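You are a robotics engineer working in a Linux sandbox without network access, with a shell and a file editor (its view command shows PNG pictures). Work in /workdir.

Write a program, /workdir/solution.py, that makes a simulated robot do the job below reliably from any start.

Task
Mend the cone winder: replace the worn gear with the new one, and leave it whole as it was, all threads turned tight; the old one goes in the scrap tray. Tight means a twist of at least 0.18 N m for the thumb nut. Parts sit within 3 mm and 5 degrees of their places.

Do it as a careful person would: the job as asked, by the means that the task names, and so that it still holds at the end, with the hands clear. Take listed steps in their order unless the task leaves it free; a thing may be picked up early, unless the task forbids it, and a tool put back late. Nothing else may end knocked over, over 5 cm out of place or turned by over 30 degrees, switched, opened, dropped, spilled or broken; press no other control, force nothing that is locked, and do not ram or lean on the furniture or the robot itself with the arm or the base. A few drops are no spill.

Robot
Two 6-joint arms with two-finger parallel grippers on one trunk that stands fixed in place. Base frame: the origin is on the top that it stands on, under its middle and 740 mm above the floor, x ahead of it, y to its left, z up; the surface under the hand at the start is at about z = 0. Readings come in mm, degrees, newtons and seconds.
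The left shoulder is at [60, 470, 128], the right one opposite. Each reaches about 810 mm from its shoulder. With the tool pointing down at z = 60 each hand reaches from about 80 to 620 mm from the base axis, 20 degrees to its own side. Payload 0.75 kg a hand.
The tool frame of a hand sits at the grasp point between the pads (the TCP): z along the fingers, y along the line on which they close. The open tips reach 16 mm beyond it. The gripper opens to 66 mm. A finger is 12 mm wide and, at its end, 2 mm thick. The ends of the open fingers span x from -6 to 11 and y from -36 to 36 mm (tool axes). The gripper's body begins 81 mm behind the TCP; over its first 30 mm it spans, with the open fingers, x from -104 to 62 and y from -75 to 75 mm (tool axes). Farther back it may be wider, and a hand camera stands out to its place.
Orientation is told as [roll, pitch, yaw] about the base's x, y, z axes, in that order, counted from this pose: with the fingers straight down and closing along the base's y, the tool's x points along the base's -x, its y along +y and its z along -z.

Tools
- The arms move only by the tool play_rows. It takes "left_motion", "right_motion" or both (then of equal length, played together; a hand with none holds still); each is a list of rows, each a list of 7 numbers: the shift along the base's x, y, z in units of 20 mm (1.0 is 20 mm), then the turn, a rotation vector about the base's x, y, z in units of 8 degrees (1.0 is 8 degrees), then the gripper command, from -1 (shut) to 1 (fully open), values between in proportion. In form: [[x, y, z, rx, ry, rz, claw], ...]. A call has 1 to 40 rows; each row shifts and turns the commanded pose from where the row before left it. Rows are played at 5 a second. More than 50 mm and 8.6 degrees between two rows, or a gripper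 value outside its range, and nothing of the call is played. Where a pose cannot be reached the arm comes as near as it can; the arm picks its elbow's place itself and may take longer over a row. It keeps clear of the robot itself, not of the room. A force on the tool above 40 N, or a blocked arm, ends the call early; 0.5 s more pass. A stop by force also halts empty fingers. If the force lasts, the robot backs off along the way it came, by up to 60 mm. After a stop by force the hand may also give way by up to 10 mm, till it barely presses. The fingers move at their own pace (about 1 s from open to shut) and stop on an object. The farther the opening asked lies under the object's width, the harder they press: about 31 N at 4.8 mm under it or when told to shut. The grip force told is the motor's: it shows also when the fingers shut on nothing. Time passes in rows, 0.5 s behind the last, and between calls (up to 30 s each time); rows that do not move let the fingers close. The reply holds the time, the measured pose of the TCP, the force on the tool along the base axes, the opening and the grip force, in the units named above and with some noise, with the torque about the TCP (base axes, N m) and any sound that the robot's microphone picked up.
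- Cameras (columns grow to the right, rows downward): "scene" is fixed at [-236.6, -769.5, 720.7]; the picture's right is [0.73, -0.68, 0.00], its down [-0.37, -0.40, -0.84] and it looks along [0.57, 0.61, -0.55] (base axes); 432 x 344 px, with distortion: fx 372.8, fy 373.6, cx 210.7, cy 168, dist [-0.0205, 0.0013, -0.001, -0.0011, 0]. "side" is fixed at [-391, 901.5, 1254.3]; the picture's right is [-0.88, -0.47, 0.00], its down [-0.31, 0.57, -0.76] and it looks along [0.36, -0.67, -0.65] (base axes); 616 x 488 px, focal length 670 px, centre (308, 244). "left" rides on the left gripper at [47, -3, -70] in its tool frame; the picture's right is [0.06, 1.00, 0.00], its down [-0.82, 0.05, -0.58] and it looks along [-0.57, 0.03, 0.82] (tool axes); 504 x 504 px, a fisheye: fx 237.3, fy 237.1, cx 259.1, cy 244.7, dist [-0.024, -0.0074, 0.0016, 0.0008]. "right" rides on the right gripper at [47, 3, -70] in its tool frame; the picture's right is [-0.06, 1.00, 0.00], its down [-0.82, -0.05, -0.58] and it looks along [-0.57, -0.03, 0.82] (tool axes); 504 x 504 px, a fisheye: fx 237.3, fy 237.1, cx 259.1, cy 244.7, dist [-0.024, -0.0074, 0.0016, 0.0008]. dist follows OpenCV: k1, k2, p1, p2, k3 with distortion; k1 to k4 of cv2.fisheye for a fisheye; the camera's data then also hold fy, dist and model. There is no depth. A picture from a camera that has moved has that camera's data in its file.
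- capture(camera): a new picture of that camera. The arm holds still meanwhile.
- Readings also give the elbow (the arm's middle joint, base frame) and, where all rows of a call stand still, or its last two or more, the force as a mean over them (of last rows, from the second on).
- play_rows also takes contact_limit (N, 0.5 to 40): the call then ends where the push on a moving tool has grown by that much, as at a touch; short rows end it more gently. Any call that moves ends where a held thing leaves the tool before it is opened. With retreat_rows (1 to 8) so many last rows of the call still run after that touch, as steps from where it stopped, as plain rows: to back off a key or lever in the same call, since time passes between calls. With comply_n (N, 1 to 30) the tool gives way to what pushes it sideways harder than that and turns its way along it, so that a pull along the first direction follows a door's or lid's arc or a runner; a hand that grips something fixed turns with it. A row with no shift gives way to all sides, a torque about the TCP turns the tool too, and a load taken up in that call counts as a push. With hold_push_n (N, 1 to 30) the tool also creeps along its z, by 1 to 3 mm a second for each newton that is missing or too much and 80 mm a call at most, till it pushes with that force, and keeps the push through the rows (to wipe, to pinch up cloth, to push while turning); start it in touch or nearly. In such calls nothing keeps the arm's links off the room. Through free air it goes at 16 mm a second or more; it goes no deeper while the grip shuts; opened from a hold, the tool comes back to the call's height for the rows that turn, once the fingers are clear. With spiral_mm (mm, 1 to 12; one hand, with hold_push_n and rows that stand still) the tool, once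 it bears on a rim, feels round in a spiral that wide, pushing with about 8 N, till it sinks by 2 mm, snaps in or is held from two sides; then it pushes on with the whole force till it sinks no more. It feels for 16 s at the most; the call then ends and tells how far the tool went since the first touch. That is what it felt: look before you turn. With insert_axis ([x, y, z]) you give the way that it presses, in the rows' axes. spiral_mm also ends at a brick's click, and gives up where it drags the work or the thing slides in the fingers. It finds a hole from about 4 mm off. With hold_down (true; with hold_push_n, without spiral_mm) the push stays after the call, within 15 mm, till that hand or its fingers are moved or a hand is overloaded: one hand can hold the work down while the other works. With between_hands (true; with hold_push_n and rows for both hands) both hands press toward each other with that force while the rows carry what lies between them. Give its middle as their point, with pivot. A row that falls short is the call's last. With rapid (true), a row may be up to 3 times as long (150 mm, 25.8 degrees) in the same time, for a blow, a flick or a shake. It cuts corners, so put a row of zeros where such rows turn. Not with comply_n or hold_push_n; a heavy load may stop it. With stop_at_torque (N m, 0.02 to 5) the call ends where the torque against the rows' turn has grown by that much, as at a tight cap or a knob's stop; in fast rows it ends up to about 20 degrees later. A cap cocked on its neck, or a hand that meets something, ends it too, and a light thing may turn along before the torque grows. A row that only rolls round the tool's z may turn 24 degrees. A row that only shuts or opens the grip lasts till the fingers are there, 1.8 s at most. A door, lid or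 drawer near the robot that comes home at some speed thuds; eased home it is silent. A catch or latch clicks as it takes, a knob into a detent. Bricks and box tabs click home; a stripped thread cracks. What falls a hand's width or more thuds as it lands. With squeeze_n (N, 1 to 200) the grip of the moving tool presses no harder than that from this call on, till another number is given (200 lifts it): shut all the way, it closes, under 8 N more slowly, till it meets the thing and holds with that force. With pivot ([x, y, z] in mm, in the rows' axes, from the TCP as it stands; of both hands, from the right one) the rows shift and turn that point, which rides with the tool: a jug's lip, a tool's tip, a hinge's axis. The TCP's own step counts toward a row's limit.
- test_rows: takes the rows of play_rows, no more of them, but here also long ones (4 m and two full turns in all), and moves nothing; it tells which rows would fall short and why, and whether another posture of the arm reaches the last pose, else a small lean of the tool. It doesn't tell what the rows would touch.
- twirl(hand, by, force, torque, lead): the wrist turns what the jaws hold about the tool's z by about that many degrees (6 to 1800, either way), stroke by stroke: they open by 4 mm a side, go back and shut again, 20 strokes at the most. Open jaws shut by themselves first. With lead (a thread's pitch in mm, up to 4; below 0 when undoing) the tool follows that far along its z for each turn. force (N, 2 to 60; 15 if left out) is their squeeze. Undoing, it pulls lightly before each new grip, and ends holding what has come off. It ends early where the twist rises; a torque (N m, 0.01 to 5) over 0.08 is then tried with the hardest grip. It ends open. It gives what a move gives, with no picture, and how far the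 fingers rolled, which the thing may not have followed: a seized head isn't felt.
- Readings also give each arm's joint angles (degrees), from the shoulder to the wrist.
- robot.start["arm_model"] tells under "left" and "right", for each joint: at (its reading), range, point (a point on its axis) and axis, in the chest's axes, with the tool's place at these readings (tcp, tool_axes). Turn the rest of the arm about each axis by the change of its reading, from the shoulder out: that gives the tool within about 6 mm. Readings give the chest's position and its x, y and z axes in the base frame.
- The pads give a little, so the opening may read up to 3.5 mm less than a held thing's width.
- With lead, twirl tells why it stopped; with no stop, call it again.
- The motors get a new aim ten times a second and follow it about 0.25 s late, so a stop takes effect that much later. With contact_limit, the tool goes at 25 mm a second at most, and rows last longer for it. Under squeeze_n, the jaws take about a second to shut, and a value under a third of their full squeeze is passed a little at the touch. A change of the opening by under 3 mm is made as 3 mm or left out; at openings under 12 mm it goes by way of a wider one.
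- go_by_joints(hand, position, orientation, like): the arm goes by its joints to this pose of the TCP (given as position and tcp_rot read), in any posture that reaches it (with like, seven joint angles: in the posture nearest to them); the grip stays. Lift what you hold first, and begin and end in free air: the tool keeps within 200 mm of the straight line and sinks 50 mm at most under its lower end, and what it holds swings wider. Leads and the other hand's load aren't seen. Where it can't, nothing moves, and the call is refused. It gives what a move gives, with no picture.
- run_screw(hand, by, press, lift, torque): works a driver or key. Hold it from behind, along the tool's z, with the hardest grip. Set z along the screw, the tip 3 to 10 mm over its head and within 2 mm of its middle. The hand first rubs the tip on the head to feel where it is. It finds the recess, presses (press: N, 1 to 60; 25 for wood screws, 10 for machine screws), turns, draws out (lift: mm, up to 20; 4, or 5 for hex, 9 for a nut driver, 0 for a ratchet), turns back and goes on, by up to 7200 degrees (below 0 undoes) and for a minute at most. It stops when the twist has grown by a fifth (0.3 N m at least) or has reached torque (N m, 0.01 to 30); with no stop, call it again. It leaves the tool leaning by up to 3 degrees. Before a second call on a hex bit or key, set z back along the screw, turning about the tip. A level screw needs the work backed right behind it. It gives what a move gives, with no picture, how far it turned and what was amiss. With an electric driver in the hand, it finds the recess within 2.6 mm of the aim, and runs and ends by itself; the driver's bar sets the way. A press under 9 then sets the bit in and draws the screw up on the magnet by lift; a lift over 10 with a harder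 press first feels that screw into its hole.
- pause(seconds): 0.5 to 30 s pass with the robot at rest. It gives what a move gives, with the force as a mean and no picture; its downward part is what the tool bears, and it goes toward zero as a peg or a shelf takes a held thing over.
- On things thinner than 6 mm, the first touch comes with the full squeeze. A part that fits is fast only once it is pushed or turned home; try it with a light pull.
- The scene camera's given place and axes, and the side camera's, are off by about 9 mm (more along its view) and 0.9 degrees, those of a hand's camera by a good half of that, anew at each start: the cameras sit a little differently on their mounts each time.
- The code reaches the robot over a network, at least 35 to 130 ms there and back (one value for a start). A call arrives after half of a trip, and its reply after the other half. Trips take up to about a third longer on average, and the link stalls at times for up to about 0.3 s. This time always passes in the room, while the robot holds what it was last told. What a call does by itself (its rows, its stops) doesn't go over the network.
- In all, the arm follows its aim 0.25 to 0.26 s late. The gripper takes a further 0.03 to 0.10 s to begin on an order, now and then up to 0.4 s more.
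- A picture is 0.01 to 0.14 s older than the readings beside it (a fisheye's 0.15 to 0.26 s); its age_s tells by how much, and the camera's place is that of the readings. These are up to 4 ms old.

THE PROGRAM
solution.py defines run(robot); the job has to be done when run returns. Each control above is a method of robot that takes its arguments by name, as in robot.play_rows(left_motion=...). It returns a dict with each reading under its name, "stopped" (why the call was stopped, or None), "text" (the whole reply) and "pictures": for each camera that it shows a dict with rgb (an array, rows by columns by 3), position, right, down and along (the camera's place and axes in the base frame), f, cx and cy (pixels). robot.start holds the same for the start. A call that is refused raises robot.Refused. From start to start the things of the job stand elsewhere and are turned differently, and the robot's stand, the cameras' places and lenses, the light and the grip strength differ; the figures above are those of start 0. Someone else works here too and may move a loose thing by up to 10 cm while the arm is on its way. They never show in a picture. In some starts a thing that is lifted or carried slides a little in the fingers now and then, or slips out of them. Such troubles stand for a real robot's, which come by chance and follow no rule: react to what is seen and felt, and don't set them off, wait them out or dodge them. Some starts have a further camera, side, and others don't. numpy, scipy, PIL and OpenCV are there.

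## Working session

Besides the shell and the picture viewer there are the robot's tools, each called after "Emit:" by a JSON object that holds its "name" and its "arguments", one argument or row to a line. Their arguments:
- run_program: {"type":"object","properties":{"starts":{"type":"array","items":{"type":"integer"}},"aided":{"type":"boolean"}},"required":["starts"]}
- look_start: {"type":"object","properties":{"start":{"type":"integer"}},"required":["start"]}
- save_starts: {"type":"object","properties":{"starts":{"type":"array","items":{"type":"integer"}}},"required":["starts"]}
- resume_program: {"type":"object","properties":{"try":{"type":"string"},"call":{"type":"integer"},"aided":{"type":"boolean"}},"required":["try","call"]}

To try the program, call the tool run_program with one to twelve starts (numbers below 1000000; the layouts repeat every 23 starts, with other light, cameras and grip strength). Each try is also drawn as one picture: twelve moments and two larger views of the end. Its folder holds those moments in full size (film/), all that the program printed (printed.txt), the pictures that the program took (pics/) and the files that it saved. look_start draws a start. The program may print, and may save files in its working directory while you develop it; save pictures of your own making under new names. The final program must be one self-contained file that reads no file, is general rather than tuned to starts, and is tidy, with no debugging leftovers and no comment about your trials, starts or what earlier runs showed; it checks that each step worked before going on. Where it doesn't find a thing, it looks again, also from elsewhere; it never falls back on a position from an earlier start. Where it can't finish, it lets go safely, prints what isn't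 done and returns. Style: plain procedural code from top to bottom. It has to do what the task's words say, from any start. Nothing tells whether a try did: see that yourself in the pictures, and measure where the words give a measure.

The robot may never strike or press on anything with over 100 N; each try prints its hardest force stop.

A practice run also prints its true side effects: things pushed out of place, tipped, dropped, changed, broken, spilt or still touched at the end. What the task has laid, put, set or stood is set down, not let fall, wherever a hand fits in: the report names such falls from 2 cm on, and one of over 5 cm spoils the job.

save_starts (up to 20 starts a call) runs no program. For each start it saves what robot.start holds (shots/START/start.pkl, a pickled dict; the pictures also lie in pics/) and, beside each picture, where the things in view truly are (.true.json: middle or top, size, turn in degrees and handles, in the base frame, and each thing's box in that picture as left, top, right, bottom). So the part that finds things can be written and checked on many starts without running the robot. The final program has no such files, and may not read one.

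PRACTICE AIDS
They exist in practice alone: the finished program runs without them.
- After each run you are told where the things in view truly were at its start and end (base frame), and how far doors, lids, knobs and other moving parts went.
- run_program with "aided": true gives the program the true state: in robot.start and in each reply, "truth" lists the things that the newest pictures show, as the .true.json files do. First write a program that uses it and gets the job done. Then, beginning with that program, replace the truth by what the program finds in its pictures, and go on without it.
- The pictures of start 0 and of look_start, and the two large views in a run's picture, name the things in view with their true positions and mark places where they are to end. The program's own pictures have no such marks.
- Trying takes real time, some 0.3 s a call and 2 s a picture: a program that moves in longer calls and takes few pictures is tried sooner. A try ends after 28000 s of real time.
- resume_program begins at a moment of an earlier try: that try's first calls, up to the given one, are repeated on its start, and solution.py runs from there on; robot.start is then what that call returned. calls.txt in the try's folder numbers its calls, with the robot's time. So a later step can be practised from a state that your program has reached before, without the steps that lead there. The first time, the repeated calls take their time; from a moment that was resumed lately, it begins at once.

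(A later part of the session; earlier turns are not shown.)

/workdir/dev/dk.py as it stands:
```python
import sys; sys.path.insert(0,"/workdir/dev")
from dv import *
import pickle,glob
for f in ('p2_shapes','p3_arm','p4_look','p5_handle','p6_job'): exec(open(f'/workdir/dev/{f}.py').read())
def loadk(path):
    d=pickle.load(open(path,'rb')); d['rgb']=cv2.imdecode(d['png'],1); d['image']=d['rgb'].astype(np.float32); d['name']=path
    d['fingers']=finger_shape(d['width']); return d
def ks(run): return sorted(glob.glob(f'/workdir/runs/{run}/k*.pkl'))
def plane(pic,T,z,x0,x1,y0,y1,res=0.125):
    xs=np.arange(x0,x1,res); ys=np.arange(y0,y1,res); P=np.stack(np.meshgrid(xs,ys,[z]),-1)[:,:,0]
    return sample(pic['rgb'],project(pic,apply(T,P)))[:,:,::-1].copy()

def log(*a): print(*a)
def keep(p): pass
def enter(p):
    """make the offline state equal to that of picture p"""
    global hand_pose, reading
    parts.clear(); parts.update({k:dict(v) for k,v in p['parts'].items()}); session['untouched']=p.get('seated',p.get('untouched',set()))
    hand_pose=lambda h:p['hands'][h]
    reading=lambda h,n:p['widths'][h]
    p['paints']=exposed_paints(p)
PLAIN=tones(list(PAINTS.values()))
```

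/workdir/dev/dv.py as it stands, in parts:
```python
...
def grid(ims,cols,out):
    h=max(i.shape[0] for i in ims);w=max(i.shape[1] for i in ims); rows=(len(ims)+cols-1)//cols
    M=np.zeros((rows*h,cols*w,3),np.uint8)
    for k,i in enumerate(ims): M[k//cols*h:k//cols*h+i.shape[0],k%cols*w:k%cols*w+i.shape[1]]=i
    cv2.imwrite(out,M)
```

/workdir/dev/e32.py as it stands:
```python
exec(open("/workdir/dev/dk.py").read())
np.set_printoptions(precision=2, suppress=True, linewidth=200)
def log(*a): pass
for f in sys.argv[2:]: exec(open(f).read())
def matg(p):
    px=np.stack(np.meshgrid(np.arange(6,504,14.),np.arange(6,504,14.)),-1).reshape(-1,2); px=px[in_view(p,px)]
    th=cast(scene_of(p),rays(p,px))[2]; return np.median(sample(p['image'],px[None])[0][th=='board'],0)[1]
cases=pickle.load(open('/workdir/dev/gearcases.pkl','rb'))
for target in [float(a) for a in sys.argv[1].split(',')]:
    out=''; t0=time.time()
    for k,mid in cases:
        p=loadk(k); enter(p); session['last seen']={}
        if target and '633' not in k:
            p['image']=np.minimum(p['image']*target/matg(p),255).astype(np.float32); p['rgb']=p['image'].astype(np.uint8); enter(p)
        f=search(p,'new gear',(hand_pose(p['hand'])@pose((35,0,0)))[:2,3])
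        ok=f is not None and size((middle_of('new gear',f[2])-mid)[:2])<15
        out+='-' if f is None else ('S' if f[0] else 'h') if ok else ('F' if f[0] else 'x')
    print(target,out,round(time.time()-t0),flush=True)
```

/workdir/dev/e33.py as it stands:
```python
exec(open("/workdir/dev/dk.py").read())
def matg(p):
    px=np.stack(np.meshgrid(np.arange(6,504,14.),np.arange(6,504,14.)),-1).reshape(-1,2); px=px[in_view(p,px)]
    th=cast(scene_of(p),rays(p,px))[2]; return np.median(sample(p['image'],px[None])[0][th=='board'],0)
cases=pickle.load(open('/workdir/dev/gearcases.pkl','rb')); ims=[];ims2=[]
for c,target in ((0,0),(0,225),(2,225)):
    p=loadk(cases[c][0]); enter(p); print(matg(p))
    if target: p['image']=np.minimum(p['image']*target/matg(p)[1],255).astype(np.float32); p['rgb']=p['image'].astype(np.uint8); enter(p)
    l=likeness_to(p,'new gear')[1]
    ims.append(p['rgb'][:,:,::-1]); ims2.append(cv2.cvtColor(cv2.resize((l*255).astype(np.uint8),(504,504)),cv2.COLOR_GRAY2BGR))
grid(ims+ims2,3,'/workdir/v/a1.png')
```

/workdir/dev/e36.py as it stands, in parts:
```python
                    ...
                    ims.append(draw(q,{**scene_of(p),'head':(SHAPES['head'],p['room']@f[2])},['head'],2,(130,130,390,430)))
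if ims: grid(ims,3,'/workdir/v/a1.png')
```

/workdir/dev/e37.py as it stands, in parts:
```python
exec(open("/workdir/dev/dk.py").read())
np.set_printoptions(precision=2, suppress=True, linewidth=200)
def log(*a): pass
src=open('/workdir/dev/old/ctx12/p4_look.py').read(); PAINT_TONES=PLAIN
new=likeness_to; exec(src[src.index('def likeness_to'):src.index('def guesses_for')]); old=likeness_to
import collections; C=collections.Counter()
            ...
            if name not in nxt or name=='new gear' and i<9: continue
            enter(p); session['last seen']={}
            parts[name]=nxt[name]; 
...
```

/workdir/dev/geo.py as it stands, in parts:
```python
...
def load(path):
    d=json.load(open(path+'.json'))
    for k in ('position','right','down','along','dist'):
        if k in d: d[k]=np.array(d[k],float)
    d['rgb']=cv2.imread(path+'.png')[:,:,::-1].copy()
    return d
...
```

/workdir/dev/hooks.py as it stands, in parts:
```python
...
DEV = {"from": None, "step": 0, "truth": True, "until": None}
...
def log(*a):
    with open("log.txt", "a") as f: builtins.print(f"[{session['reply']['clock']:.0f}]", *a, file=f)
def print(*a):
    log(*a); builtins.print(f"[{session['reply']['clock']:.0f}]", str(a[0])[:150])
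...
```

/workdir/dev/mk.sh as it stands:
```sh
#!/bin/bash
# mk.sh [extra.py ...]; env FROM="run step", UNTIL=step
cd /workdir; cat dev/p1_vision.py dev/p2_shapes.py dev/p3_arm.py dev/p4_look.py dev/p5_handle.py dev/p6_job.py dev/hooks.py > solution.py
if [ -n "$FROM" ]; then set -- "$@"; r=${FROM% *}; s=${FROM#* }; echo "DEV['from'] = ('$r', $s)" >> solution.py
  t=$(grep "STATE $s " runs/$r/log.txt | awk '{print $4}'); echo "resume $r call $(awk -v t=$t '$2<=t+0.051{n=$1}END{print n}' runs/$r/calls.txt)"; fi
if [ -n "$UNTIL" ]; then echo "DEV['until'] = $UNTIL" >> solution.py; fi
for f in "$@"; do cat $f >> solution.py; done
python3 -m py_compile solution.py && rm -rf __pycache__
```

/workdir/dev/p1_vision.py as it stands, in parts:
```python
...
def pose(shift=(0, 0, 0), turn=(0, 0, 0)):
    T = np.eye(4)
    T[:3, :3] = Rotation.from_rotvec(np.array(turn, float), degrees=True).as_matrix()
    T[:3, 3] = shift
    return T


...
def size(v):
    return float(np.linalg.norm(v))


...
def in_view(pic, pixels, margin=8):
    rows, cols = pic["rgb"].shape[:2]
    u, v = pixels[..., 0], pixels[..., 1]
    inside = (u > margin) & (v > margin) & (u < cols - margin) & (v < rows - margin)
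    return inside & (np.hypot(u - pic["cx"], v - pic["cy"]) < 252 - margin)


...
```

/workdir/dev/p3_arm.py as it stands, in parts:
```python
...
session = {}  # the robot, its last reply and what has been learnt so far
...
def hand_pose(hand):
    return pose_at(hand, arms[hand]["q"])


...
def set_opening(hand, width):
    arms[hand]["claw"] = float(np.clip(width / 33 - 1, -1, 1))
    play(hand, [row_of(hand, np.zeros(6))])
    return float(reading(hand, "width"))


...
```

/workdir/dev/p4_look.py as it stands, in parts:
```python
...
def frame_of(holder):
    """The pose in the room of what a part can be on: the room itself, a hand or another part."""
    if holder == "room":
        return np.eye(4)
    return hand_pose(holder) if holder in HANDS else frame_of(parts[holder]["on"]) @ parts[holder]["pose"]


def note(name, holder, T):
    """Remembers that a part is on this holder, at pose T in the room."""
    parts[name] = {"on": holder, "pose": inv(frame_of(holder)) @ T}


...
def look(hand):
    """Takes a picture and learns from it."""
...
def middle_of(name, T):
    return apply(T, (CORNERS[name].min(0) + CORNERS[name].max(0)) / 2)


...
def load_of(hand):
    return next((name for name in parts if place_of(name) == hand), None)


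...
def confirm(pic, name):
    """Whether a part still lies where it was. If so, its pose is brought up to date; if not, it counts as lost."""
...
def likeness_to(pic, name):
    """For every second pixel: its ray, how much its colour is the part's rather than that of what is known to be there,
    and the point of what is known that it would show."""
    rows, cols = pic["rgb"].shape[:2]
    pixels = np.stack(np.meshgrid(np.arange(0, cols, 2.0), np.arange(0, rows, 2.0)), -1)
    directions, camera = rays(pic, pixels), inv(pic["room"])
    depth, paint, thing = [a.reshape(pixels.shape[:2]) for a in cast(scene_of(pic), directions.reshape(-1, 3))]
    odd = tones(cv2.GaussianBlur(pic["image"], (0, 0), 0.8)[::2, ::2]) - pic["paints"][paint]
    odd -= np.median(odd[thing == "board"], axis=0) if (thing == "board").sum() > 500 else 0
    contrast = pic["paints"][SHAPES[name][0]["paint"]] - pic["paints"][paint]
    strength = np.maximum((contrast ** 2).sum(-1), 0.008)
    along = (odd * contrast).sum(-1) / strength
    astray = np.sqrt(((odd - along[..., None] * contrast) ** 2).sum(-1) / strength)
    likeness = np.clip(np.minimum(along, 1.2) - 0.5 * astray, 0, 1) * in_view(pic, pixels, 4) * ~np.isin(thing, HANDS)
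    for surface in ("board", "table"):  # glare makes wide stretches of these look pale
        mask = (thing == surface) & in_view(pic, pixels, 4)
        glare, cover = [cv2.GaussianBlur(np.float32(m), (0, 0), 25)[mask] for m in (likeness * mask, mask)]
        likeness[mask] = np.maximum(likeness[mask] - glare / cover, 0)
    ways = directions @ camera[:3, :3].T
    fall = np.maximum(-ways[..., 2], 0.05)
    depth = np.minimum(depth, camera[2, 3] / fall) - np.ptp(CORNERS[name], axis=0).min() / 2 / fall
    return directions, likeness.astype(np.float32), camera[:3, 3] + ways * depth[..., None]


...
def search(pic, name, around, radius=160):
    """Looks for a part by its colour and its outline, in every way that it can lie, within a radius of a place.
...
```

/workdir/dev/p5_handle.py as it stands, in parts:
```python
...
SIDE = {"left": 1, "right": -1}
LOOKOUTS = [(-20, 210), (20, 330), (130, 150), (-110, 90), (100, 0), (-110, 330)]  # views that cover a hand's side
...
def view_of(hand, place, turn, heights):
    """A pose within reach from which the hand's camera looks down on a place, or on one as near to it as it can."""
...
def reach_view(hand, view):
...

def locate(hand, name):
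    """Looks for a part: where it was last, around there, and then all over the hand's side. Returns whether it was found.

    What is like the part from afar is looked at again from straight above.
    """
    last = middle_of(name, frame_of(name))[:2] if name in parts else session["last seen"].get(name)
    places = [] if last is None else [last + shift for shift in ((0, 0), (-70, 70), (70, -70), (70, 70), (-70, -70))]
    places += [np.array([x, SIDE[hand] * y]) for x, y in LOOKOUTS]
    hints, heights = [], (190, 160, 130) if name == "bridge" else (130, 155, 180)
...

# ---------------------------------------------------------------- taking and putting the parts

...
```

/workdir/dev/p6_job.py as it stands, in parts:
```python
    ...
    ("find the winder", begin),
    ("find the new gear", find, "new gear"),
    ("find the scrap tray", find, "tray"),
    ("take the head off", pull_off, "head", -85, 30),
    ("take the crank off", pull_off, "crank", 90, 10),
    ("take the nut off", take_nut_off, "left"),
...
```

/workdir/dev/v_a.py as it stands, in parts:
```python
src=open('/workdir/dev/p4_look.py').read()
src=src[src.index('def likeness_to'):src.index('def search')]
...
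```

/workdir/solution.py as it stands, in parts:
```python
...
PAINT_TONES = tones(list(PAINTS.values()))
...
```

```bash
cd /workdir && (timeout 500 python3 dev/e37.py runs/058* runs/059* > v/a.txt 2>&1 & 
cat > dev/e38.py <<'EOF'
exec(open("/workdir/dev/dk.py").read())
np.set_printoptions(precision=2, suppress=True, linewidth=200)
src=open('/workdir/dev/old/ctx12/p4_look.py').read(); PAINT_TONES=PLAIN
new=likeness_to; exec(src[src.index('def likeness_to'):src.index('def guesses_for')]); old=likeness_to
K=ks('057_start602'); p=loadk(K[34]); enter(p); session['last seen']={}; ims=[p['rgb'][:,:,::-1]]
print(middle_of('bridge',pickle.load(open(K[35],'rb'))['parts']['bridge']['pose']))
for likeness_to,q in ((old,{**p,'paints':PLAIN}),(new,p)):
    f=search(q,'bridge',(hand_pose(p['hand'])@pose((35,0,0)))[:2,3]); print()
    l=likeness_to(q,'bridge')[1]; ims.append(cv2.cvtColor(cv2.resize((l*255).astype(np.uint8),(504,504)),cv2.COLOR_GRAY2BGR))
grid(ims,3,'/workdir/v/a1.png')
EOF
python3 dev/e38.py; wait); cat v/a.txt
```

```text
[-66.33  27.57  24.16]
search bridge 0.55 [-67.47 102.15  26.2 ] [-0.34 -0.12  0.93] 79 0.3 [-62.52 102.16  26.42] [-0.35 -0.16  0.92]
search bridge 0.55 [-67.47 102.15  32.18] [-0.17 -0.19  0.97] 83 0.3 [-62.82 101.71  32.23] [-0.18 -0.2   0.96]
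search bridge 0.55 [ 37.49 131.31  62.21] [-0.95  0.31  0.01] 31 0.14 [ 39.78 134.68  62.37] [-0.95  0.31 -0.  ]
search bridge 0.55 [ 37.49 131.31  64.6 ] [-0.95  0.31 -0.04] 43 0.18 [ 40.07 134.01  64.79] [-0.95  0.31 -0.05]
search bridge 0.54 [  4.86 133.9   72.  ] [-1.  0.  0.] 18 0.08 [  4.57 133.46  71.96] [-1.  0.  0.]
search bridge 0.54 [-65.53 110.16  29.61] [-0.21 -0.18  0.96] 17 0.06 [-63.71 109.84  29.56] [-0.22 -0.18  0.96]
search bridge 0.54 [-65.53 110.16  34.04] [-0.15 -0.21  0.97] 14 0.05 [-63.85 109.38  34.03] [-0.15 -0.21  0.97]
search bridge 0.53 [-69.57 104.52  25.9 ] [-1.  0.  0.] 14 0.07 [-67.16 104.15  25.91] [-1. -0. -0.]
search bridge 0.53 [-69.57 104.52  38.14] [-0.97 -0.19 -0.17] 28 0.15 [-63.3  102.32  38.19] [-0.96 -0.18 -0.2 ]
search bridge 0.53 [-10.02 134.56  71.85] [-0.99 -0.03 -0.11] 15 0.06 [ -9.22 135.23  71.93] [-0.99 -0.05 -0.11]
search bridge 0.53 [-10.02 134.56  71.85] [-0.99  0.02 -0.1 ] 12 0.05 [-10.11 135.01  71.84] [-1.    0.02 -0.1 ]
search bridge 0.53 [-24.15 134.82  65.61] [-0.91 -0.3  -0.28] 20 0.07 [-24.59 135.95  65.65] [-0.91 -0.3  -0.29]
search bridge 0.52 [-69.64  99.97  16.05] [0. 0. 1.] 75 0.3 [-63.57 101.98  16.04] [ 0.   -0.01  1.  ]
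search bridge 0.52 [-69.64  99.97  28.16] [-0.35 -0.14  0.93] 82 0.3 [-62.68 101.96  28.34] [-0.35 -0.18  0.92]
slid 217 1.0 [-66.33  27.57  24.16] [0.02 1.   0.01] [-0.68  0.01  0.73]

search bridge 0.52 [ 39.69 131.12  61.81] [-0.95  0.31  0.01] 39 0.18 [ 36.58 130.63  61.73] [-0.96  0.29  0.05]
search bridge 0.52 [ 39.69 131.12  64.23] [-0.95  0.31  0.01] 33 0.15 [ 40.05 134.47  64.32] [-0.95  0.3   0.02]
search bridge 0.52 [-30.93 126.09  63.69] [-0.93 -0.35 -0.06] 6 0.03 [-30.7  125.28  63.67] [-0.93 -0.35 -0.06]
search bridge 0.52 [-30.93 126.09  65.9 ] [-0.93 -0.37  0.04] 10 0.05 [-30.19 124.8   65.94] [-0.93 -0.37  0.03]
search bridge 0.51 [ 33.17 131.98  64.52] [-0.95  0.31 -0.02] 26 0.12 [ 34.63 132.25  64.54] [-0.95  0.31 -0.02]
search bridge 0.5 [ -5.78 141.65  44.47] [-1.    0.01 -0.05] 13 0.06 [ -5.72 141.34  44.47] [-1.    0.01 -0.06]
search bridge 0.5 [ -5.78 141.65  68.17] [-0.9   0.31 -0.3 ] 25 0.08 [ -6.13 145.79  68.23] [-0.9   0.32 -0.3 ]
search bridge 0.5 [  8.92 125.92  62.1 ] [0. 0. 1.] 12 0.04 [  8.88 126.05  62.12] [ 0. -0.  1.]
search bridge 0.5 [ 33.38 136.22  53.71] [-0.07  0.32  0.95] 36 0.11 [ 36.19 141.04  53.82] [-0.06  0.33  0.94]
search bridge 0.5 [ 33.38 136.22  55.62] [-0.12  0.32  0.94] 37 0.12 [ 36.41 140.65  55.7 ] [-0.12  0.33  0.94]
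search bridge 0.5 [ 33.38 136.15  53.75] [-0.04  0.32  0.95] 31 0.1 [ 32.87 134.42  53.77] [-0.04  0.33  0.94]
search bridge 0.5 [ 33.38 136.15  55.9 ] [-0.09  0.33  0.94] 28 0.09 [ 32.87 133.92  55.87] [-0.08  0.33  0.94]
search bridge 0.49 [ -7.77 137.77  60.94] [-0.26  0.    0.96] 28 0.09 [ -3.8  136.96  60.9 ] [-0.26  0.    0.96]
slid 56 0.25225225225225223 [ 36.95 129.33  64.23] [-0.96 -0.08  0.28] [-0.03  0.99  0.16]

059_start615 27 nut Sh
[(('new gear', 'SS'), 1), (('nut', 'Sh'), 1), (('tray', 'SS'), 12)]
```

View /workdir/v/a1.png

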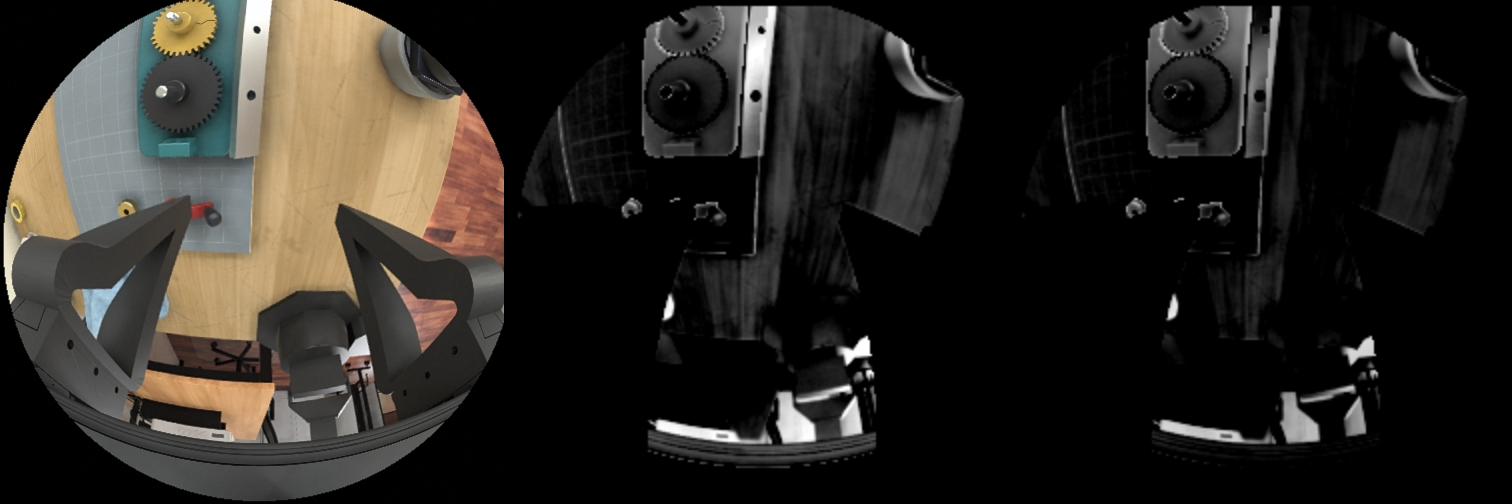

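```bash
cd /workdir && python3 - <<'EOF'
p='/workdir/dev/p4_look.py'; s=open(p).read()
a=s.index('    for surface in ("board", "table"):'); b=s.index('    ways = directions @')
s=s[:a]+'''    table = (thing == "table") & in_view(pic, pixels, 4)  # glare makes wide stretches of it look pale
    glare, cover = [cv2.GaussianBlur(np.float32(m), (0, 0), 25)[table] for m in (likeness * table, table)]
    likeness[table] = np.maximum(likeness[table] - glare / cover, 0)
'''+s[b:]
open(p,'w').write(s)
EOF
(python3 dev/e32.py 0,225,245 > v/b.txt & (python3 dev/e38.py | grep slid; python3 dev/e37.py runs/059_start615) ; wait); cat v/b.txt; grep -n "search nut\|confirm nut" runs/059_start615/log.txt | cut -c1-170 | head -20
```

```text
slid 217 1.0 [-66.33  27.57  24.16] [0.02 1.   0.01] [-0.68  0.01  0.73]
slid 173 0.6455223880597015 [-65.99  59.7   25.75] [-0.02 -1.   -0.08] [-0.71 -0.04  0.71]
059_start615 27 nut Sh
[(('nut', 'Sh'), 1), (('tray', 'SS'), 1)]
0.0 SSSSSSSSSSSSSSSSSSSSSSSSSSSS 72
225.0 SSSSSSSSSSSSSSSSSSSSxSSSSSSS 47
245.0 SShSSSSSSSSSSSSSSSSSxSSSSSSS 41
184:[457] search nut 0.82 [ 1.5  14.95 80.4 ] [0. 1. 0.] 27 0.39 [ 0.92 14.87 80.12] [-0.    1.    0.02]
185:[457] search nut 0.78 [ 3.52 14.13 80.4 ] [0. 1. 0.] 25 0.35 [ 3.31 14.33 80.57] [-0.  1. -0.]
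186:[457] search nut 0.75 [ 1.76 11.84 80.4 ] [0. 1. 0.] 22 0.31 [ 3.02 12.02 80.37] [-0.    1.   -0.01]
187:[457] search nut 0.75 [ 1.76 11.84 82.69] [ 0.05  0.93 -0.36] 47 0.45 [ 2.51 10.26 83.52] [ 0.05  0.91 -0.4 ]
188:[457] search nut 0.73 [ 0.71 12.77 80.4 ] [0. 1. 0.] 36 0.48 [ 0.48 14.16 80.14] [ 0.    1.   -0.01]
189:[457] search nut 0.73 [ 0.71 12.77 85.87] [-0.13  0.93  0.34] 36 0.34 [ 1.81 11.93 85.55] [-0.14  0.93  0.33]
190:[457] search nut 0.72 [ 1.82 10.75 79.16] [0.05 0.78 0.63] 85 0.85 [ 1.82 10.56 79.44] [0.08 0.76 0.64]
191:[457] search nut 0.72 [ 1.82 10.75 80.04] [0.05 0.89 0.45] 45 0.44 [ 2.28 11.02 81.12] [0.06 0.86 0.5 ]
192:[457] search nut 0.71 [ 1.68 12.88 80.4 ] [0. 1. 0.] 26 0.35 [ 2.86  9.42 80.58] [ 0.  1. -0.]
193:[457] search nut 0.71 [ 1.68 12.88 81.69] [ 0.17  0.96 -0.2 ] 27 0.35 [ 3.24 10.3  81.87] [ 0.17  0.96 -0.2 ]
194:[457] search nut 0.69 [ 2.71 11.91 77.71] [0.13 0.33 0.94] 44 0.45 [ 2.05 11.09 77.44] [0.11 0.33 0.94]
195:[457] search nut 0.69 [ 2.71 11.91 84.38] [0.23 0.48 0.85] 36 0.36 [ 3.17 10.14 84.31] [0.23 0.48 0.85]
196:[457] search nut 0.69 [ 1.82 10.75 79.5 ] [0.15 0.83 0.54] 35 0.33 [ 2.72  9.94 79.69] [0.15 0.83 0.54]
197:[457] search nut 0.69 [ 1.82 10.75 81.04] [0.31 0.84 0.44] 24 0.23 [ 1.79 11.65 80.81] [0.31 0.84 0.45]
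200:[462] confirm nut 93 0.86 [ 1.26  4.5  74.08] [ 6.61 43.69 36.48] [ 0.43  0.13 -0.16 -0.27 -0.41  0.22]
206:[467] confirm nut 89 0.86 [ 0.99  4.64 74.17] [ 7.19 43.24 36.91] [-0.27  0.14  0.09  0.65  0.54 -0.31]
211:[470] confirm nut 94 0.88 [ 1.12  4.4  74.42] [ 7.34 43.64 36.4 ] [ 0.14 -0.25  0.25 -0.64  0.22 -0.02]
321:[692] confirm nut 83 0.85 [ 84.87 210.49  11.56] [ 0.32  0.15 57.3 ] [ 0.07 -0.46  0.2  -0.11  0.22  0.  ]
325:[708] confirm nut 77 0.73 [ 84.66 210.66  11.16] [ 0.87  0.03 57.29] [-0.21  0.17 -0.4   0.12  0.55  0.  ]
328:[710] confirm nut 90 0.85 [ 84.98 210.77  11.4 ] [ 0.82 -0.23 57.29] [ 0.32  0.11  0.24  0.26 -0.05 -0.04]
```

```bash
cd /workdir && sed -i 's/for c,target in .*/for c,target in ((20,0),(20,225),(2,245)):/' dev/e33.py && sed -i "s/^    l=likeness_to(p,'new gear')\[1\]/    l=likeness_to(p,'new gear')[1]; session['last seen']={}; np.set_printoptions(precision=2, suppress=True); target and search(p,'new gear',(hand_pose(p['hand'])@pose((35,0,0)))[:2,3])/" dev/e33.py && python3 dev/e33.py
```

```text
[178.  166.5 157. ]
[178.  166.5 157. ]
search new gear 0.65 [ -34.01 -162.84   25.62] [ 0.01  0.32 -0.95] 16 0.08 [ -33.67 -164.47   25.51] [ 0.01  0.32 -0.95]
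search new gear 0.65 [ -34.01 -162.84   25.69] [ 0.13  0.42 -0.9 ] 13 0.07 [ -33.39 -164.15   25.68] [ 0.1   0.42 -0.9 ]
search new gear 0.65 [ -38.36 -159.86   22.95] [0. 0. 1.] 9 0.03 [ -38.04 -159.93   22.87] [ 0. -0.  1.]
search new gear 0.64 [ -32.71 -162.75   25.62] [-0.01  0.32 -0.95] 4 0.02 [ -32.43 -164.02   25.6 ] [-0.02  0.32 -0.95]
search new gear 0.64 [ -32.71 -162.75   25.69] [-0.13  0.42 -0.9 ] 6 0.03 [ -32.53 -163.75   25.67] [-0.11  0.42 -0.9 ]
search new gear 0.63 [  29.53 -156.74   25.55] [-0.    0.31 -0.95] 6 0.03 [  29.81 -156.12   25.55] [-0.03  0.31 -0.95]
search new gear 0.63 [  29.53 -156.74   25.34] [-0.    0.26 -0.97] 5 0.02 [  29.76 -156.16   25.34] [ 0.02  0.26 -0.97]
search new gear 0.63 [  31.13 -157.91   25.62] [ 0.01  0.32 -0.95] 5 0.02 [  30.67 -159.19   25.59] [ 0.03  0.31 -0.95]
search new gear 0.63 [  31.13 -157.91   25.69] [ 0.13  0.42 -0.9 ] 7 0.03 [  32.27 -157.49   25.76] [ 0.16  0.4  -0.9 ]
search new gear 0.63 [  29.53 -156.74   25.62] [-0.01  0.32 -0.95] 4 0.02 [  28.47 -156.85   25.6 ] [-0.01  0.32 -0.95]
search new gear 0.63 [  29.53 -156.74   25.69] [-0.13  0.42 -0.9 ] 5 0.02 [  29.89 -156.83   25.7 ] [-0.1   0.42 -0.9 ]
search new gear 0.63 [  29.34 -155.1    25.62] [ 0.01  0.32 -0.95] 8 0.03 [  28.28 -152.94   25.64] [-0.02  0.32 -0.95]
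search new gear 0.63 [  29.34 -155.1    25.69] [ 0.13  0.42 -0.9 ] 4 0.02 [  30.14 -155.06   25.69] [ 0.16  0.4  -0.9 ]
search new gear 0.62 [  29.53 -156.74   25.55] [-0.    0.31 -0.95] 7 0.03 [  28.39 -156.46   25.55] [-0.03  0.31 -0.95]
search new gear 0.62 [  29.53 -156.74   25.34] [-0.    0.26 -0.97] 7 0.03 [  28.77 -156.79   25.35] [-0.02  0.26 -0.97]
[135. 137. 136.]
search new gear 0.83 [ -77.17 -217.02   21.01] [0.26 0.   0.97] 51 0.22 [ -76.47 -217.82   21.41] [0.24 0.04 0.97]
search new gear 0.83 [ -68.92 -215.51   25.62] [ 0.01  0.32 -0.95] 71 0.25 [ -71.06 -214.38   24.93] [ 0.02  0.31 -0.95]
search new gear 0.83 [ -68.92 -215.51   25.69] [ 0.13  0.42 -0.9 ] 66 0.22 [ -72.48 -215.11   25.59] [ 0.15  0.4  -0.9 ]
search new gear 0.82 [ -67.5  -215.58   22.95] [ 0.  0. -1.] 56 0.21 [ -69.18 -215.48   22.6 ] [ 0.01 -0.   -1.  ]
search new gear 0.82 [ -67.67 -214.03   25.62] [-0.01  0.32 -0.95] 80 0.31 [ -69.79 -212.95   24.83] [ 0.03  0.33 -0.94]
search new gear 0.82 [ -67.67 -214.03   25.28] [-0.17  0.39 -0.91] 56 0.24 [ -68.99 -211.53   25.24] [-0.18  0.4  -0.9 ]
search new gear 0.82 [ -68.86 -217.14   25.62] [-0.01  0.32 -0.95] 62 0.24 [ -70.79 -217.41   25.53] [ 0.02  0.31 -0.95]
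search new gear 0.82 [ -68.86 -217.14   25.69] [-0.13  0.42 -0.9 ] 66 0.2 [ -72.18 -217.1    25.91] [-0.14  0.39 -0.91]
search new gear 0.81 [ -68.94 -215.52   25.55] [-0.    0.31 -0.95] 66 0.21 [ -71.4  -215.89   25.71] [-0.01  0.33 -0.94]
search new gear 0.81 [ -68.94 -215.52   25.34] [-0.    0.26 -0.97] 73 0.23 [ -70.77 -215.84   24.92] [-0.    0.24 -0.97]
search new gear 0.8 [ -67.54 -217.18   25.62] [ 0.01  0.32 -0.95] 74 0.24 [ -69.52 -219.05   25.42] [-0.    0.31 -0.95]
search new gear 0.8 [ -67.54 -217.18   25.28] [ 0.17  0.39 -0.91] 64 0.24 [ -68.74 -220.74   25.14] [ 0.15  0.39 -0.91]
search new gear 0.78 [ -69.13 -217.17   25.55] [ 0.    0.31 -0.95] 81 0.3 [ -67.94 -219.76   24.82] [-0.02  0.31 -0.95]
search new gear 0.78 [ -69.13 -217.17   25.34] [ 0.    0.26 -0.97] 78 0.29 [ -67.63 -219.55   24.79] [-0.    0.27 -0.96]
```

View /workdir/v/a1.png

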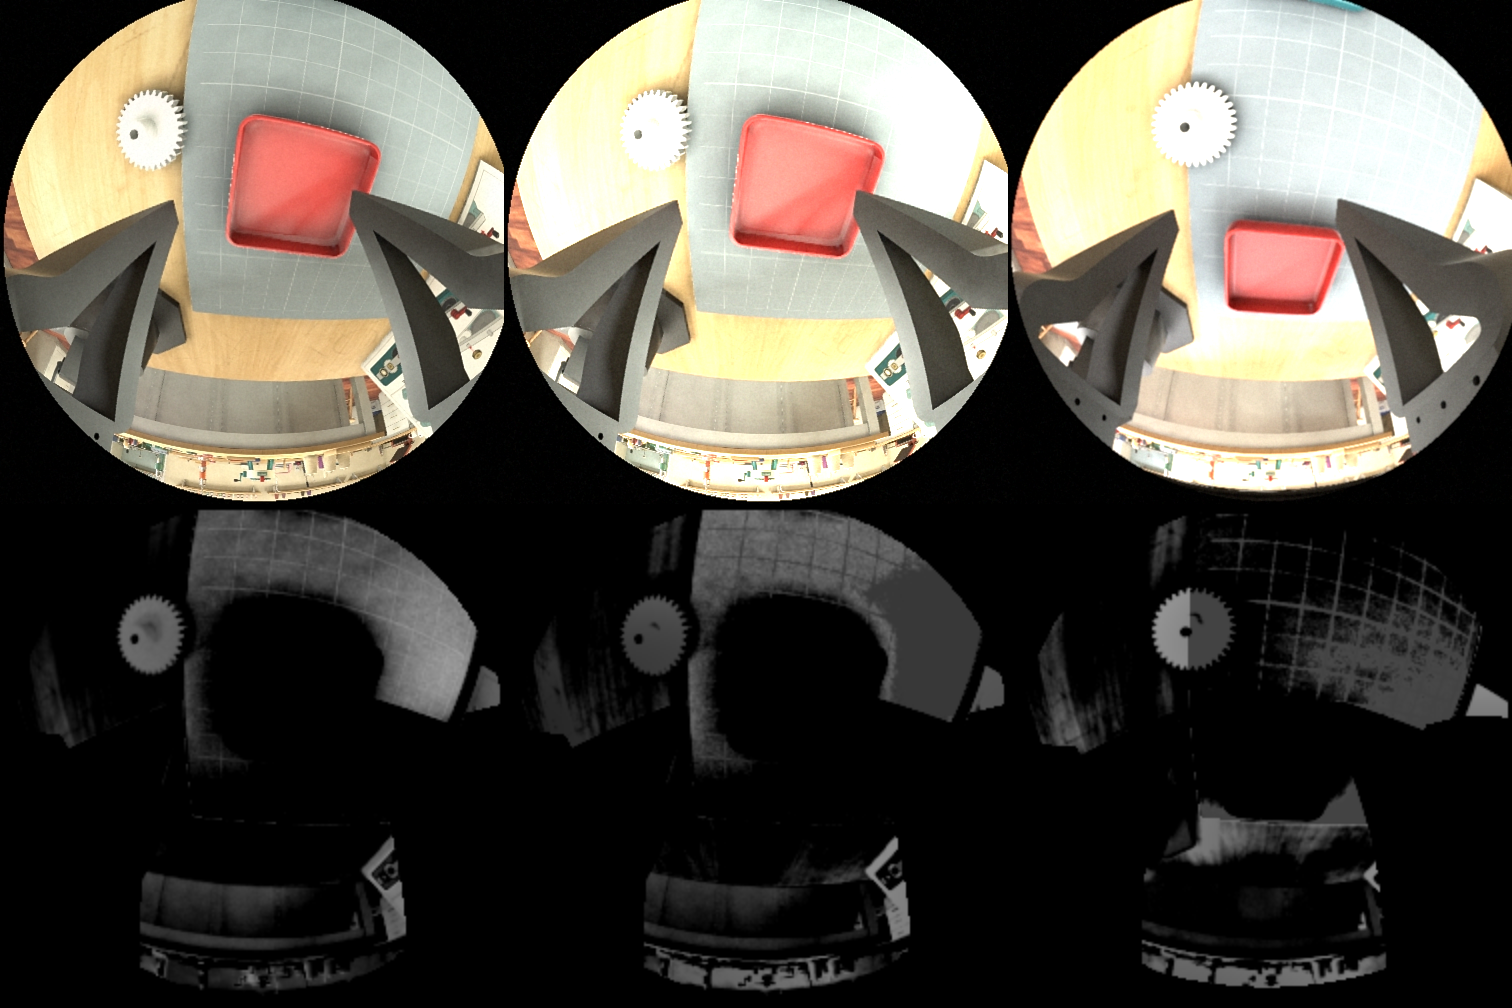

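```bash
cd /workdir && python3 - <<'EOF'
p='/workdir/dev/p4_look.py'; s=open(p).read()
a=s.index('    table = (thing == "table")'); b=s.index('    ways = directions @')
s=s[:a]+'''    for surface in ("board", "table"):  # glare makes wide stretches of these look pale
        mask = (thing == surface) & in_view(pic, pixels, 4)
        glare, cover = [cv2.GaussianBlur(np.float32(m), (0, 0), 25)[mask] for m in (likeness * mask, mask)]
        likeness[mask] = np.maximum(likeness[mask] - glare / np.maximum(cover, 0.6), 0)
'''+s[b:]
open(p,'w').write(s)
EOF
(python3 dev/e32.py 0,225,245 > v/b.txt & (python3 dev/e38.py | grep slid; python3 dev/e37.py runs/059_start615) ; wait); cat v/b.txt
```

```text
slid 217 1.0 [-66.33  27.57  24.16] [0.02 1.   0.01] [-0.68  0.01  0.73]
slid 217 1.0 [-66.33  27.57  24.15] [0.02 1.   0.01] [-0.68  0.01  0.73]
059_start615 27 nut Sh
[(('nut', 'Sh'), 1), (('tray', 'SS'), 1)]
0.0 SSSSSSSSSSSSSSSSSSSSSSSSSSSS 74
225.0 SShSSSSSSSSSSSSSSSSSSSSSSSSS 52
245.0 SShSSSSSSSSSSSSSSSSSSSSSSSSS 50
```

```bash
cd /workdir && python3 - <<'EOF'
p='/workdir/dev/p5_handle.py'; s=open(p).read()
a=s.index('def locate(hand, name):'); b=s.index('# ---------------------------------------------------------------- taking and putting')
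s=s[:a]+'''def scout(hand, name, turn, heights):
    """Looks for a part: where it was last, around there, and then all over the hand's side. Returns whether it was found.

    What is like the part from afar is looked at again from straight above.
    """
    last = middle_of(name, frame_of(name))[:2] if name in parts else session["last seen"].get(name)
    places = [] if last is None else [last + shift for shift in ((0, 0), (-70, 70), (70, -70), (70, 70), (-70, -70))]
    places += [np.array([x, SIDE[hand] * y]) for x, y in LOOKOUTS]
    hints = []
    while places:
        place = places.pop(0)
        visits = sum(size(hint - place) < 30 for hint in hints[:-1])
        view = view_of(hand, place, -SIDE[hand] * (turn + 50 * visits), heights)
        if view is None or not reach_view(hand, view):
            continue
        pic = look(hand)
        if name in parts and confirm(pic, name):
            return True
        found = search(pic, name, place)
        if found:
            sure, holder, T = found
            hint = middle_of(name, T)[:2]
            if sure:
                note(name, holder, T)
                if holder == "base" or size(hint - place) < 45:
                    return True
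            if sum(size(hint - earlier) < 30 for earlier in hints) < 3 and (sure or len(hints) < 9):
                hints.append(hint)
                places.insert(0, hint)
    return False


def locate(hand, name):
    """Looks for a part, and once more from another side and height, since glare can hide it."""
    near, far = (130, 155, 180), (190, 160, 130)
    first, second = (far, near) if name == "bridge" else (near, far)
    if not load_of(hand):
        set_opening(hand, 66)
    return scout(hand, name, 0, first) or scout(hand, name, 80, second)


'''+s[b:]
open(p,'w').write(s)
p='/workdir/dev/p6_job.py'; s=open(p).read()
s=s.replace('''    ("find the new gear", find, "new gear"),
    ("find the scrap tray", find, "tray"),
''','''    ("find the scrap tray", find, "tray"),
    ("find the new gear", find, "new gear"),
''')
open(p,'w').write(s)
EOF
sed -n '/^def snap/,/^def frame_of/p' dev/p4_look.py
cat > dev/blind.py <<'EOF'

_scout = scout
def scout(hand, name, turn, heights):
    global search
    real = search
    if name == "new gear" and DEV["step"] == 3 and not (hand == "left" and turn):
        search = lambda *a: None
    try:
        r = _scout(hand, name, turn, heights)
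    finally:
        search = real
    log("SCOUT", hand, name, turn, r)
    return r
EOF
dev/mk.sh
```

```text
def snap(hand):
    """A picture from a hand's camera, with the room's pose in it as the arm's joints tell it."""
    time.sleep(0.4)  # a picture is older than the readings beside it, so the arm has to stand for a moment
    reply = session["robot"].capture(camera=hand)
    pic = dict(reply["pictures"][hand], hand=hand, tool=inv(arms[hand]["mount"]))
    pic["image"] = pic["rgb"].astype(np.float32)
    pic["fingers"] = finger_shape(float(reading(hand, "width")))
    arms[hand]["q"] = solve(hand, camera_pose(pic) @ inv(arms[hand]["given mount"]), arms[hand]["q"])
    pic["room"] = pic["tool"] @ inv(hand_pose(hand))
    pic["paints"] = exposed_paints(pic)
    return pic


def exposed_paints(pic):
    """The tones to be expected of the paints. The board tells the picture's brightness and colour cast; in a bright
    picture, the pale paints fade towards the same white."""
    rows, cols = pic["rgb"].shape[:2]
    pixels = np.stack(np.meshgrid(range(0, cols, 12), range(0, rows, 12)), -1).reshape(-1, 2)
    u, v = pixels[in_view(pic, pixels) & (cast(scene_of(pic), rays(pic, pixels))[2] == "board")].T
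    gains = np.median(pic["image"][v, u] + 1, axis=0) / PAINTS["mat"] if len(u) > 20 else np.ones(3)
    gains *= np.clip(gains.mean(), 1, 1.45) / gains.mean()
    return tones(np.minimum(gains * list(PAINTS.values()), 255))


def frame_of(holder):
```

Emit:
{"name": "run_program", "arguments": {
  "starts": [633]
}}

```text
start 633: the program ran to its end; ended at 1111 s after 611 calls; force stops 0; side effects: none; picture: runs/062_start633/film.png
truly, at the start (base frame, mm): drive gear middle [255.0, 82.0, 58.0], turned -90.0 degrees; spindle gear middle [255.0, -40.0, 58.0], turned -90.0 degrees; new gear middle [210.0, -172.0, 23.0], turned -22.0 degrees; bridge plate middle [255.0, 30.0, 62.0], turned -90.0 degrees; thumb nut middle [255.0, 10.0, 75.0], turned -90.0 degrees; winding head middle [255.0, -40.0, 104.0], turned -90.0 degrees; winder crank middle [255.0, 99.0, 96.0], turned -90.0 degrees; worn gear middle [255.0, 10.0, 44.0], turned -84.0 degrees; scrap tray top [270.0, -340.0, 15.0], turned -90.0 degrees; cone winder base middle [255.0, 30.0, 44.0], turned -90.0 degrees; cone winder project board middle [320.0, -70.0, 6.0], turned -90.0 degrees; scrap tray middle [270.0, -340.0, 22.0], turned -90.0 degrees; blue t-shirt middle [422.0, 421.0, 34.0], its own corners (two of the hem, then the upper outer ends) [[422.0, 352.0, 2.0], [422.0, 409.0, 1.0], [516.0, 450.0, 1.0], [340.0, 362.0, 5.0]], the middle of its top edge [427.0, 512.0, 2.0], 21% lying open; cone winder leaflet middle [575.0, -397.0, 133.0], turned -89.0 degrees; paper tape roll middle [650.0, 220.0, 8.0], turned -90.0 degrees; ribbon reel middle [640.0, 315.0, 11.0], turned -20.0 degrees
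truly, at the end (base frame, mm): drive gear middle [254.0, 82.0, 58.0], turned -91.0 degrees; spindle gear middle [254.0, -40.0, 58.0], turned -90.0 degrees; new gear middle [254.0, 10.0, 44.0], turned -20.0 degrees; bridge plate middle [254.0, 30.0, 62.0], turned -90.0 degrees; thumb nut middle [254.0, 10.0, 75.0], turned -47.0 degrees; winding head middle [254.0, -39.0, 103.0], turned -90.0 degrees; winder crank middle [254.0, 99.0, 96.0], turned -90.0 degrees; worn gear middle [271.0, -338.0, 27.0], turned -87.0 degrees; scrap tray top [270.0, -340.0, 15.0], turned -90.0 degrees; scrap tray middle [270.0, -340.0, 22.0], turned -90.0 degrees; cone winder project board middle [320.0, -70.0, 6.0], turned -90.0 degrees; cone winder base middle [254.0, 30.0, 44.0], turned -90.0 degrees; blue t-shirt middle [422.0, 421.0, 34.0], its own corners (two of the hem, then the upper outer ends) [[422.0, 352.0, 2.0], [422.0, 409.0, 1.0], [516.0, 450.0, 1.0], [340.0, 362.0, 5.0]], the middle of its top edge [427.0, 512.0, 2.0], 21% lying open; cone winder leaflet middle [575.0, -397.0, 133.0], turned -89.0 degrees; ribbon reel middle [640.0, 315.0, 11.0], turned -20.0 degrees; paper tape roll middle [650.0, 220.0, 8.0], turned -90.0 degrees
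[614] Mishap: the bridge does not go down
[638] Mishap: the bridge does not go down
[1111] The cone winder is mended, and the worn gear is in the scrap tray.
```

```bash
cd /workdir; sed -n '/STEP 10/,/STEP 11/p' runs/062_start633/log.txt | cut -c1-230
```

```text
[589] STEP 10 fit_loose bridge
[592] look left bo32/32 ba25/25 [-0.09 -0.22  0.54 -0.11  0.04 -0.  ] [145. 124.  40.] [-0.85  0.01 -0.4 ] [-1.01  0.01 -0.34]
[592] grip bridge 239 0.98 [-0.02 -0.03 -0.   -0.02 -0.06 -0.03] 0
[592] travel right [-1. -3. 94.] [  20. -230.  195.] -40 at 195
[598] travel left [145. 125.  40.] [ -1.  26. 117.] 90 at 127
[602] look left bo84/84 ba130/134 [-0.18 -0.46 -0.02  0.08 -0.   -0.03] [ -1.  25. 115.] [-1.06  0.07 -0.35] [-1.01  0.01 -0.34]
[602] grip bridge 225 0.91 [ 0.02  0.02  0.01 -0.03 -0.01 -0.01] 0
[607] trim 2 [1.06 0.51 0.08] [  0.24   1.05 -10.18   0.21]
[607] look left bo80/80 ba127/129 [-0.11 -0.09  0.07  0.01 -0.03  0.  ] [ -1.  25. 107.] [-1.08 -0.02 -0.32] [-0.99  0.05 -0.33]
[607] grip bridge 231 0.92 [-0.05 -0.    0.03 -0.03  0.   -0.01] 0
[610] trim 1 [0.   0.13 0.11] [ 0.01  0.42 -3.02  0.09]
[610] over bridge [-0.01 -0.42 24.02 -0.46 -0.22 -0.09]
[611] sunk bridge [-0.13  0.07 15.97  0.34  0.17 -0.08] [-1.6  2.8 -1.8]
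[614] in 8.5 left [-0.64 25.1  84.46] [-1.02  0.16 89.78] F [-2.8, 6.6, 19.2] M [0.2, 0.2, 0.02] w 29.6 31.5 None []
[614] Mishap: the bridge does not go down
[620] look left bo79/79 ba123/126 [ 0.07 -0.1   0.06  0.01 -0.04  0.02] [ -1.  26. 104.] [-1.07 -0.03 -0.3 ] [-1.01  0.04 -0.33]
[620] grip bridge 222 0.9 [ 0.19  0.01 -1.86 -0.02  3.6   0.02] 3
[620] travel left [ -1.  26. 104.] [ -1.  25. 117.] 90 at 127
[622] look left bo83/83 ba127/130 [-0.25 -0.18 -0.05  0.04 -0.02  0.01] [ -1.  23. 116.] [-1.1  -0.07 -0.28] [-1.03  0.03 -0.33]
[622] grip bridge 214 0.87 [-0.06 -0.   -0.14 -0.02  0.14 -0.01] 4
[626] trim 1 [1.14 0.08 0.26] [ -0.48   0.95 -10.2    0.07]
[626] look left bo78/78 ba123/124 [-0.22  0.11  0.13 -0.   -0.02  0.01] [ -0.  24. 106.] [-1.08 -0.21 -0.27] [-1.03  0.03 -0.32]
[626] grip bridge 217 0.89 [ 0.    0.01  0.02 -0.01 -0.01 -0.01] 4
[634] trim 4 [0.71 0.17 0.32] [-0.1   0.75 -3.85  0.01]
[634] over bridge [ 0.1  -0.75 24.85 -0.49  0.07 -0.01]
[635] sunk bridge [-0.13 -0.07 17.01  0.31  0.36 -0.08] [ 0.9 -1.  -0.5]
[638] in 8.5 left [-0.33 24.17 84.12] [ 1.9  -2.71 89.66] F [-1.0, 4.8, 21.1] M [0.24, 0.28, 0.01] w 29.6 30.9 None []
[638] Mishap: the bridge does not go down
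[644] look left bo75/75 ba121/122 [ 0.03 -0.08  0.15  0.01 -0.04  0.02] [ -0.  24. 103.] [-1.05 -0.1  -0.32] [-1.03 -0.01 -0.32]
[644] grip bridge 213 0.89 [ 0.19 -0.01 -1.66 -0.07  3.51 -0.04] 7
[644] travel left [ -0.  24. 103.] [ -1.  24. 117.] 90 at 127
[647] look left bo80/81 ba125/125 [-0.08 -0.04  0.13  0.01 -0.03  0.01] [ -1.  22. 115.] [-1.05 -0.17 -0.33] [-1.03 -0.02 -0.32]
[647] grip bridge 203 0.84 [-0.04 -0.   -0.09 -0.04  0.12  0.02] 7
[652] trim 2 [1.84 0.11 0.15] [ -0.07   0.69 -10.97   0.19]
[652] look left bo74/74 ba121/121 [ 0.24 -0.03  0.04  0.02 -0.01  0.  ] [ -1.  23. 107.] [-1.02 -0.12 -0.38] [-1.03 -0.03 -0.32]
[652] grip bridge 205 0.88 [ 0.02  0.01  0.02 -0.05 -0.03 -0.  ] 7
[654] trim 1 [0.01 0.1  0.29] [ 0.01 -0.07 -2.99  0.23]
[654] over bridge [-0.01  0.07 23.99 -0.19 -0.24 -0.23]
[656] sunk bridge [-0.32  0.69 15.22  0.71  0.15 -0.17] [-1.9  3.4 -2.5]
[659] in 0.3 left [-0.6  23.22 75.89] [ 5.15 -5.9  89.67] F [-0.4, 0.7, 14.5] M [0.23, -0.01, 0.13] w 29.2 30.5 None []
[663] look left bo104/104 ba149/174 br167/178 [-0.04  0.01  0.05  0.02 -0.03  0.02] [ -1.  20. 110.] [-1.01 -0.17 -0.39] [-1.03 -0.04 -0.33]
[663] seated bridge 169 0.95 [ 0.54 -0.27  0.09 -0.15  0.31  0.2 ]
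[663] STATE 10 662.7
[663] STEP 11 put_nut_on left
```

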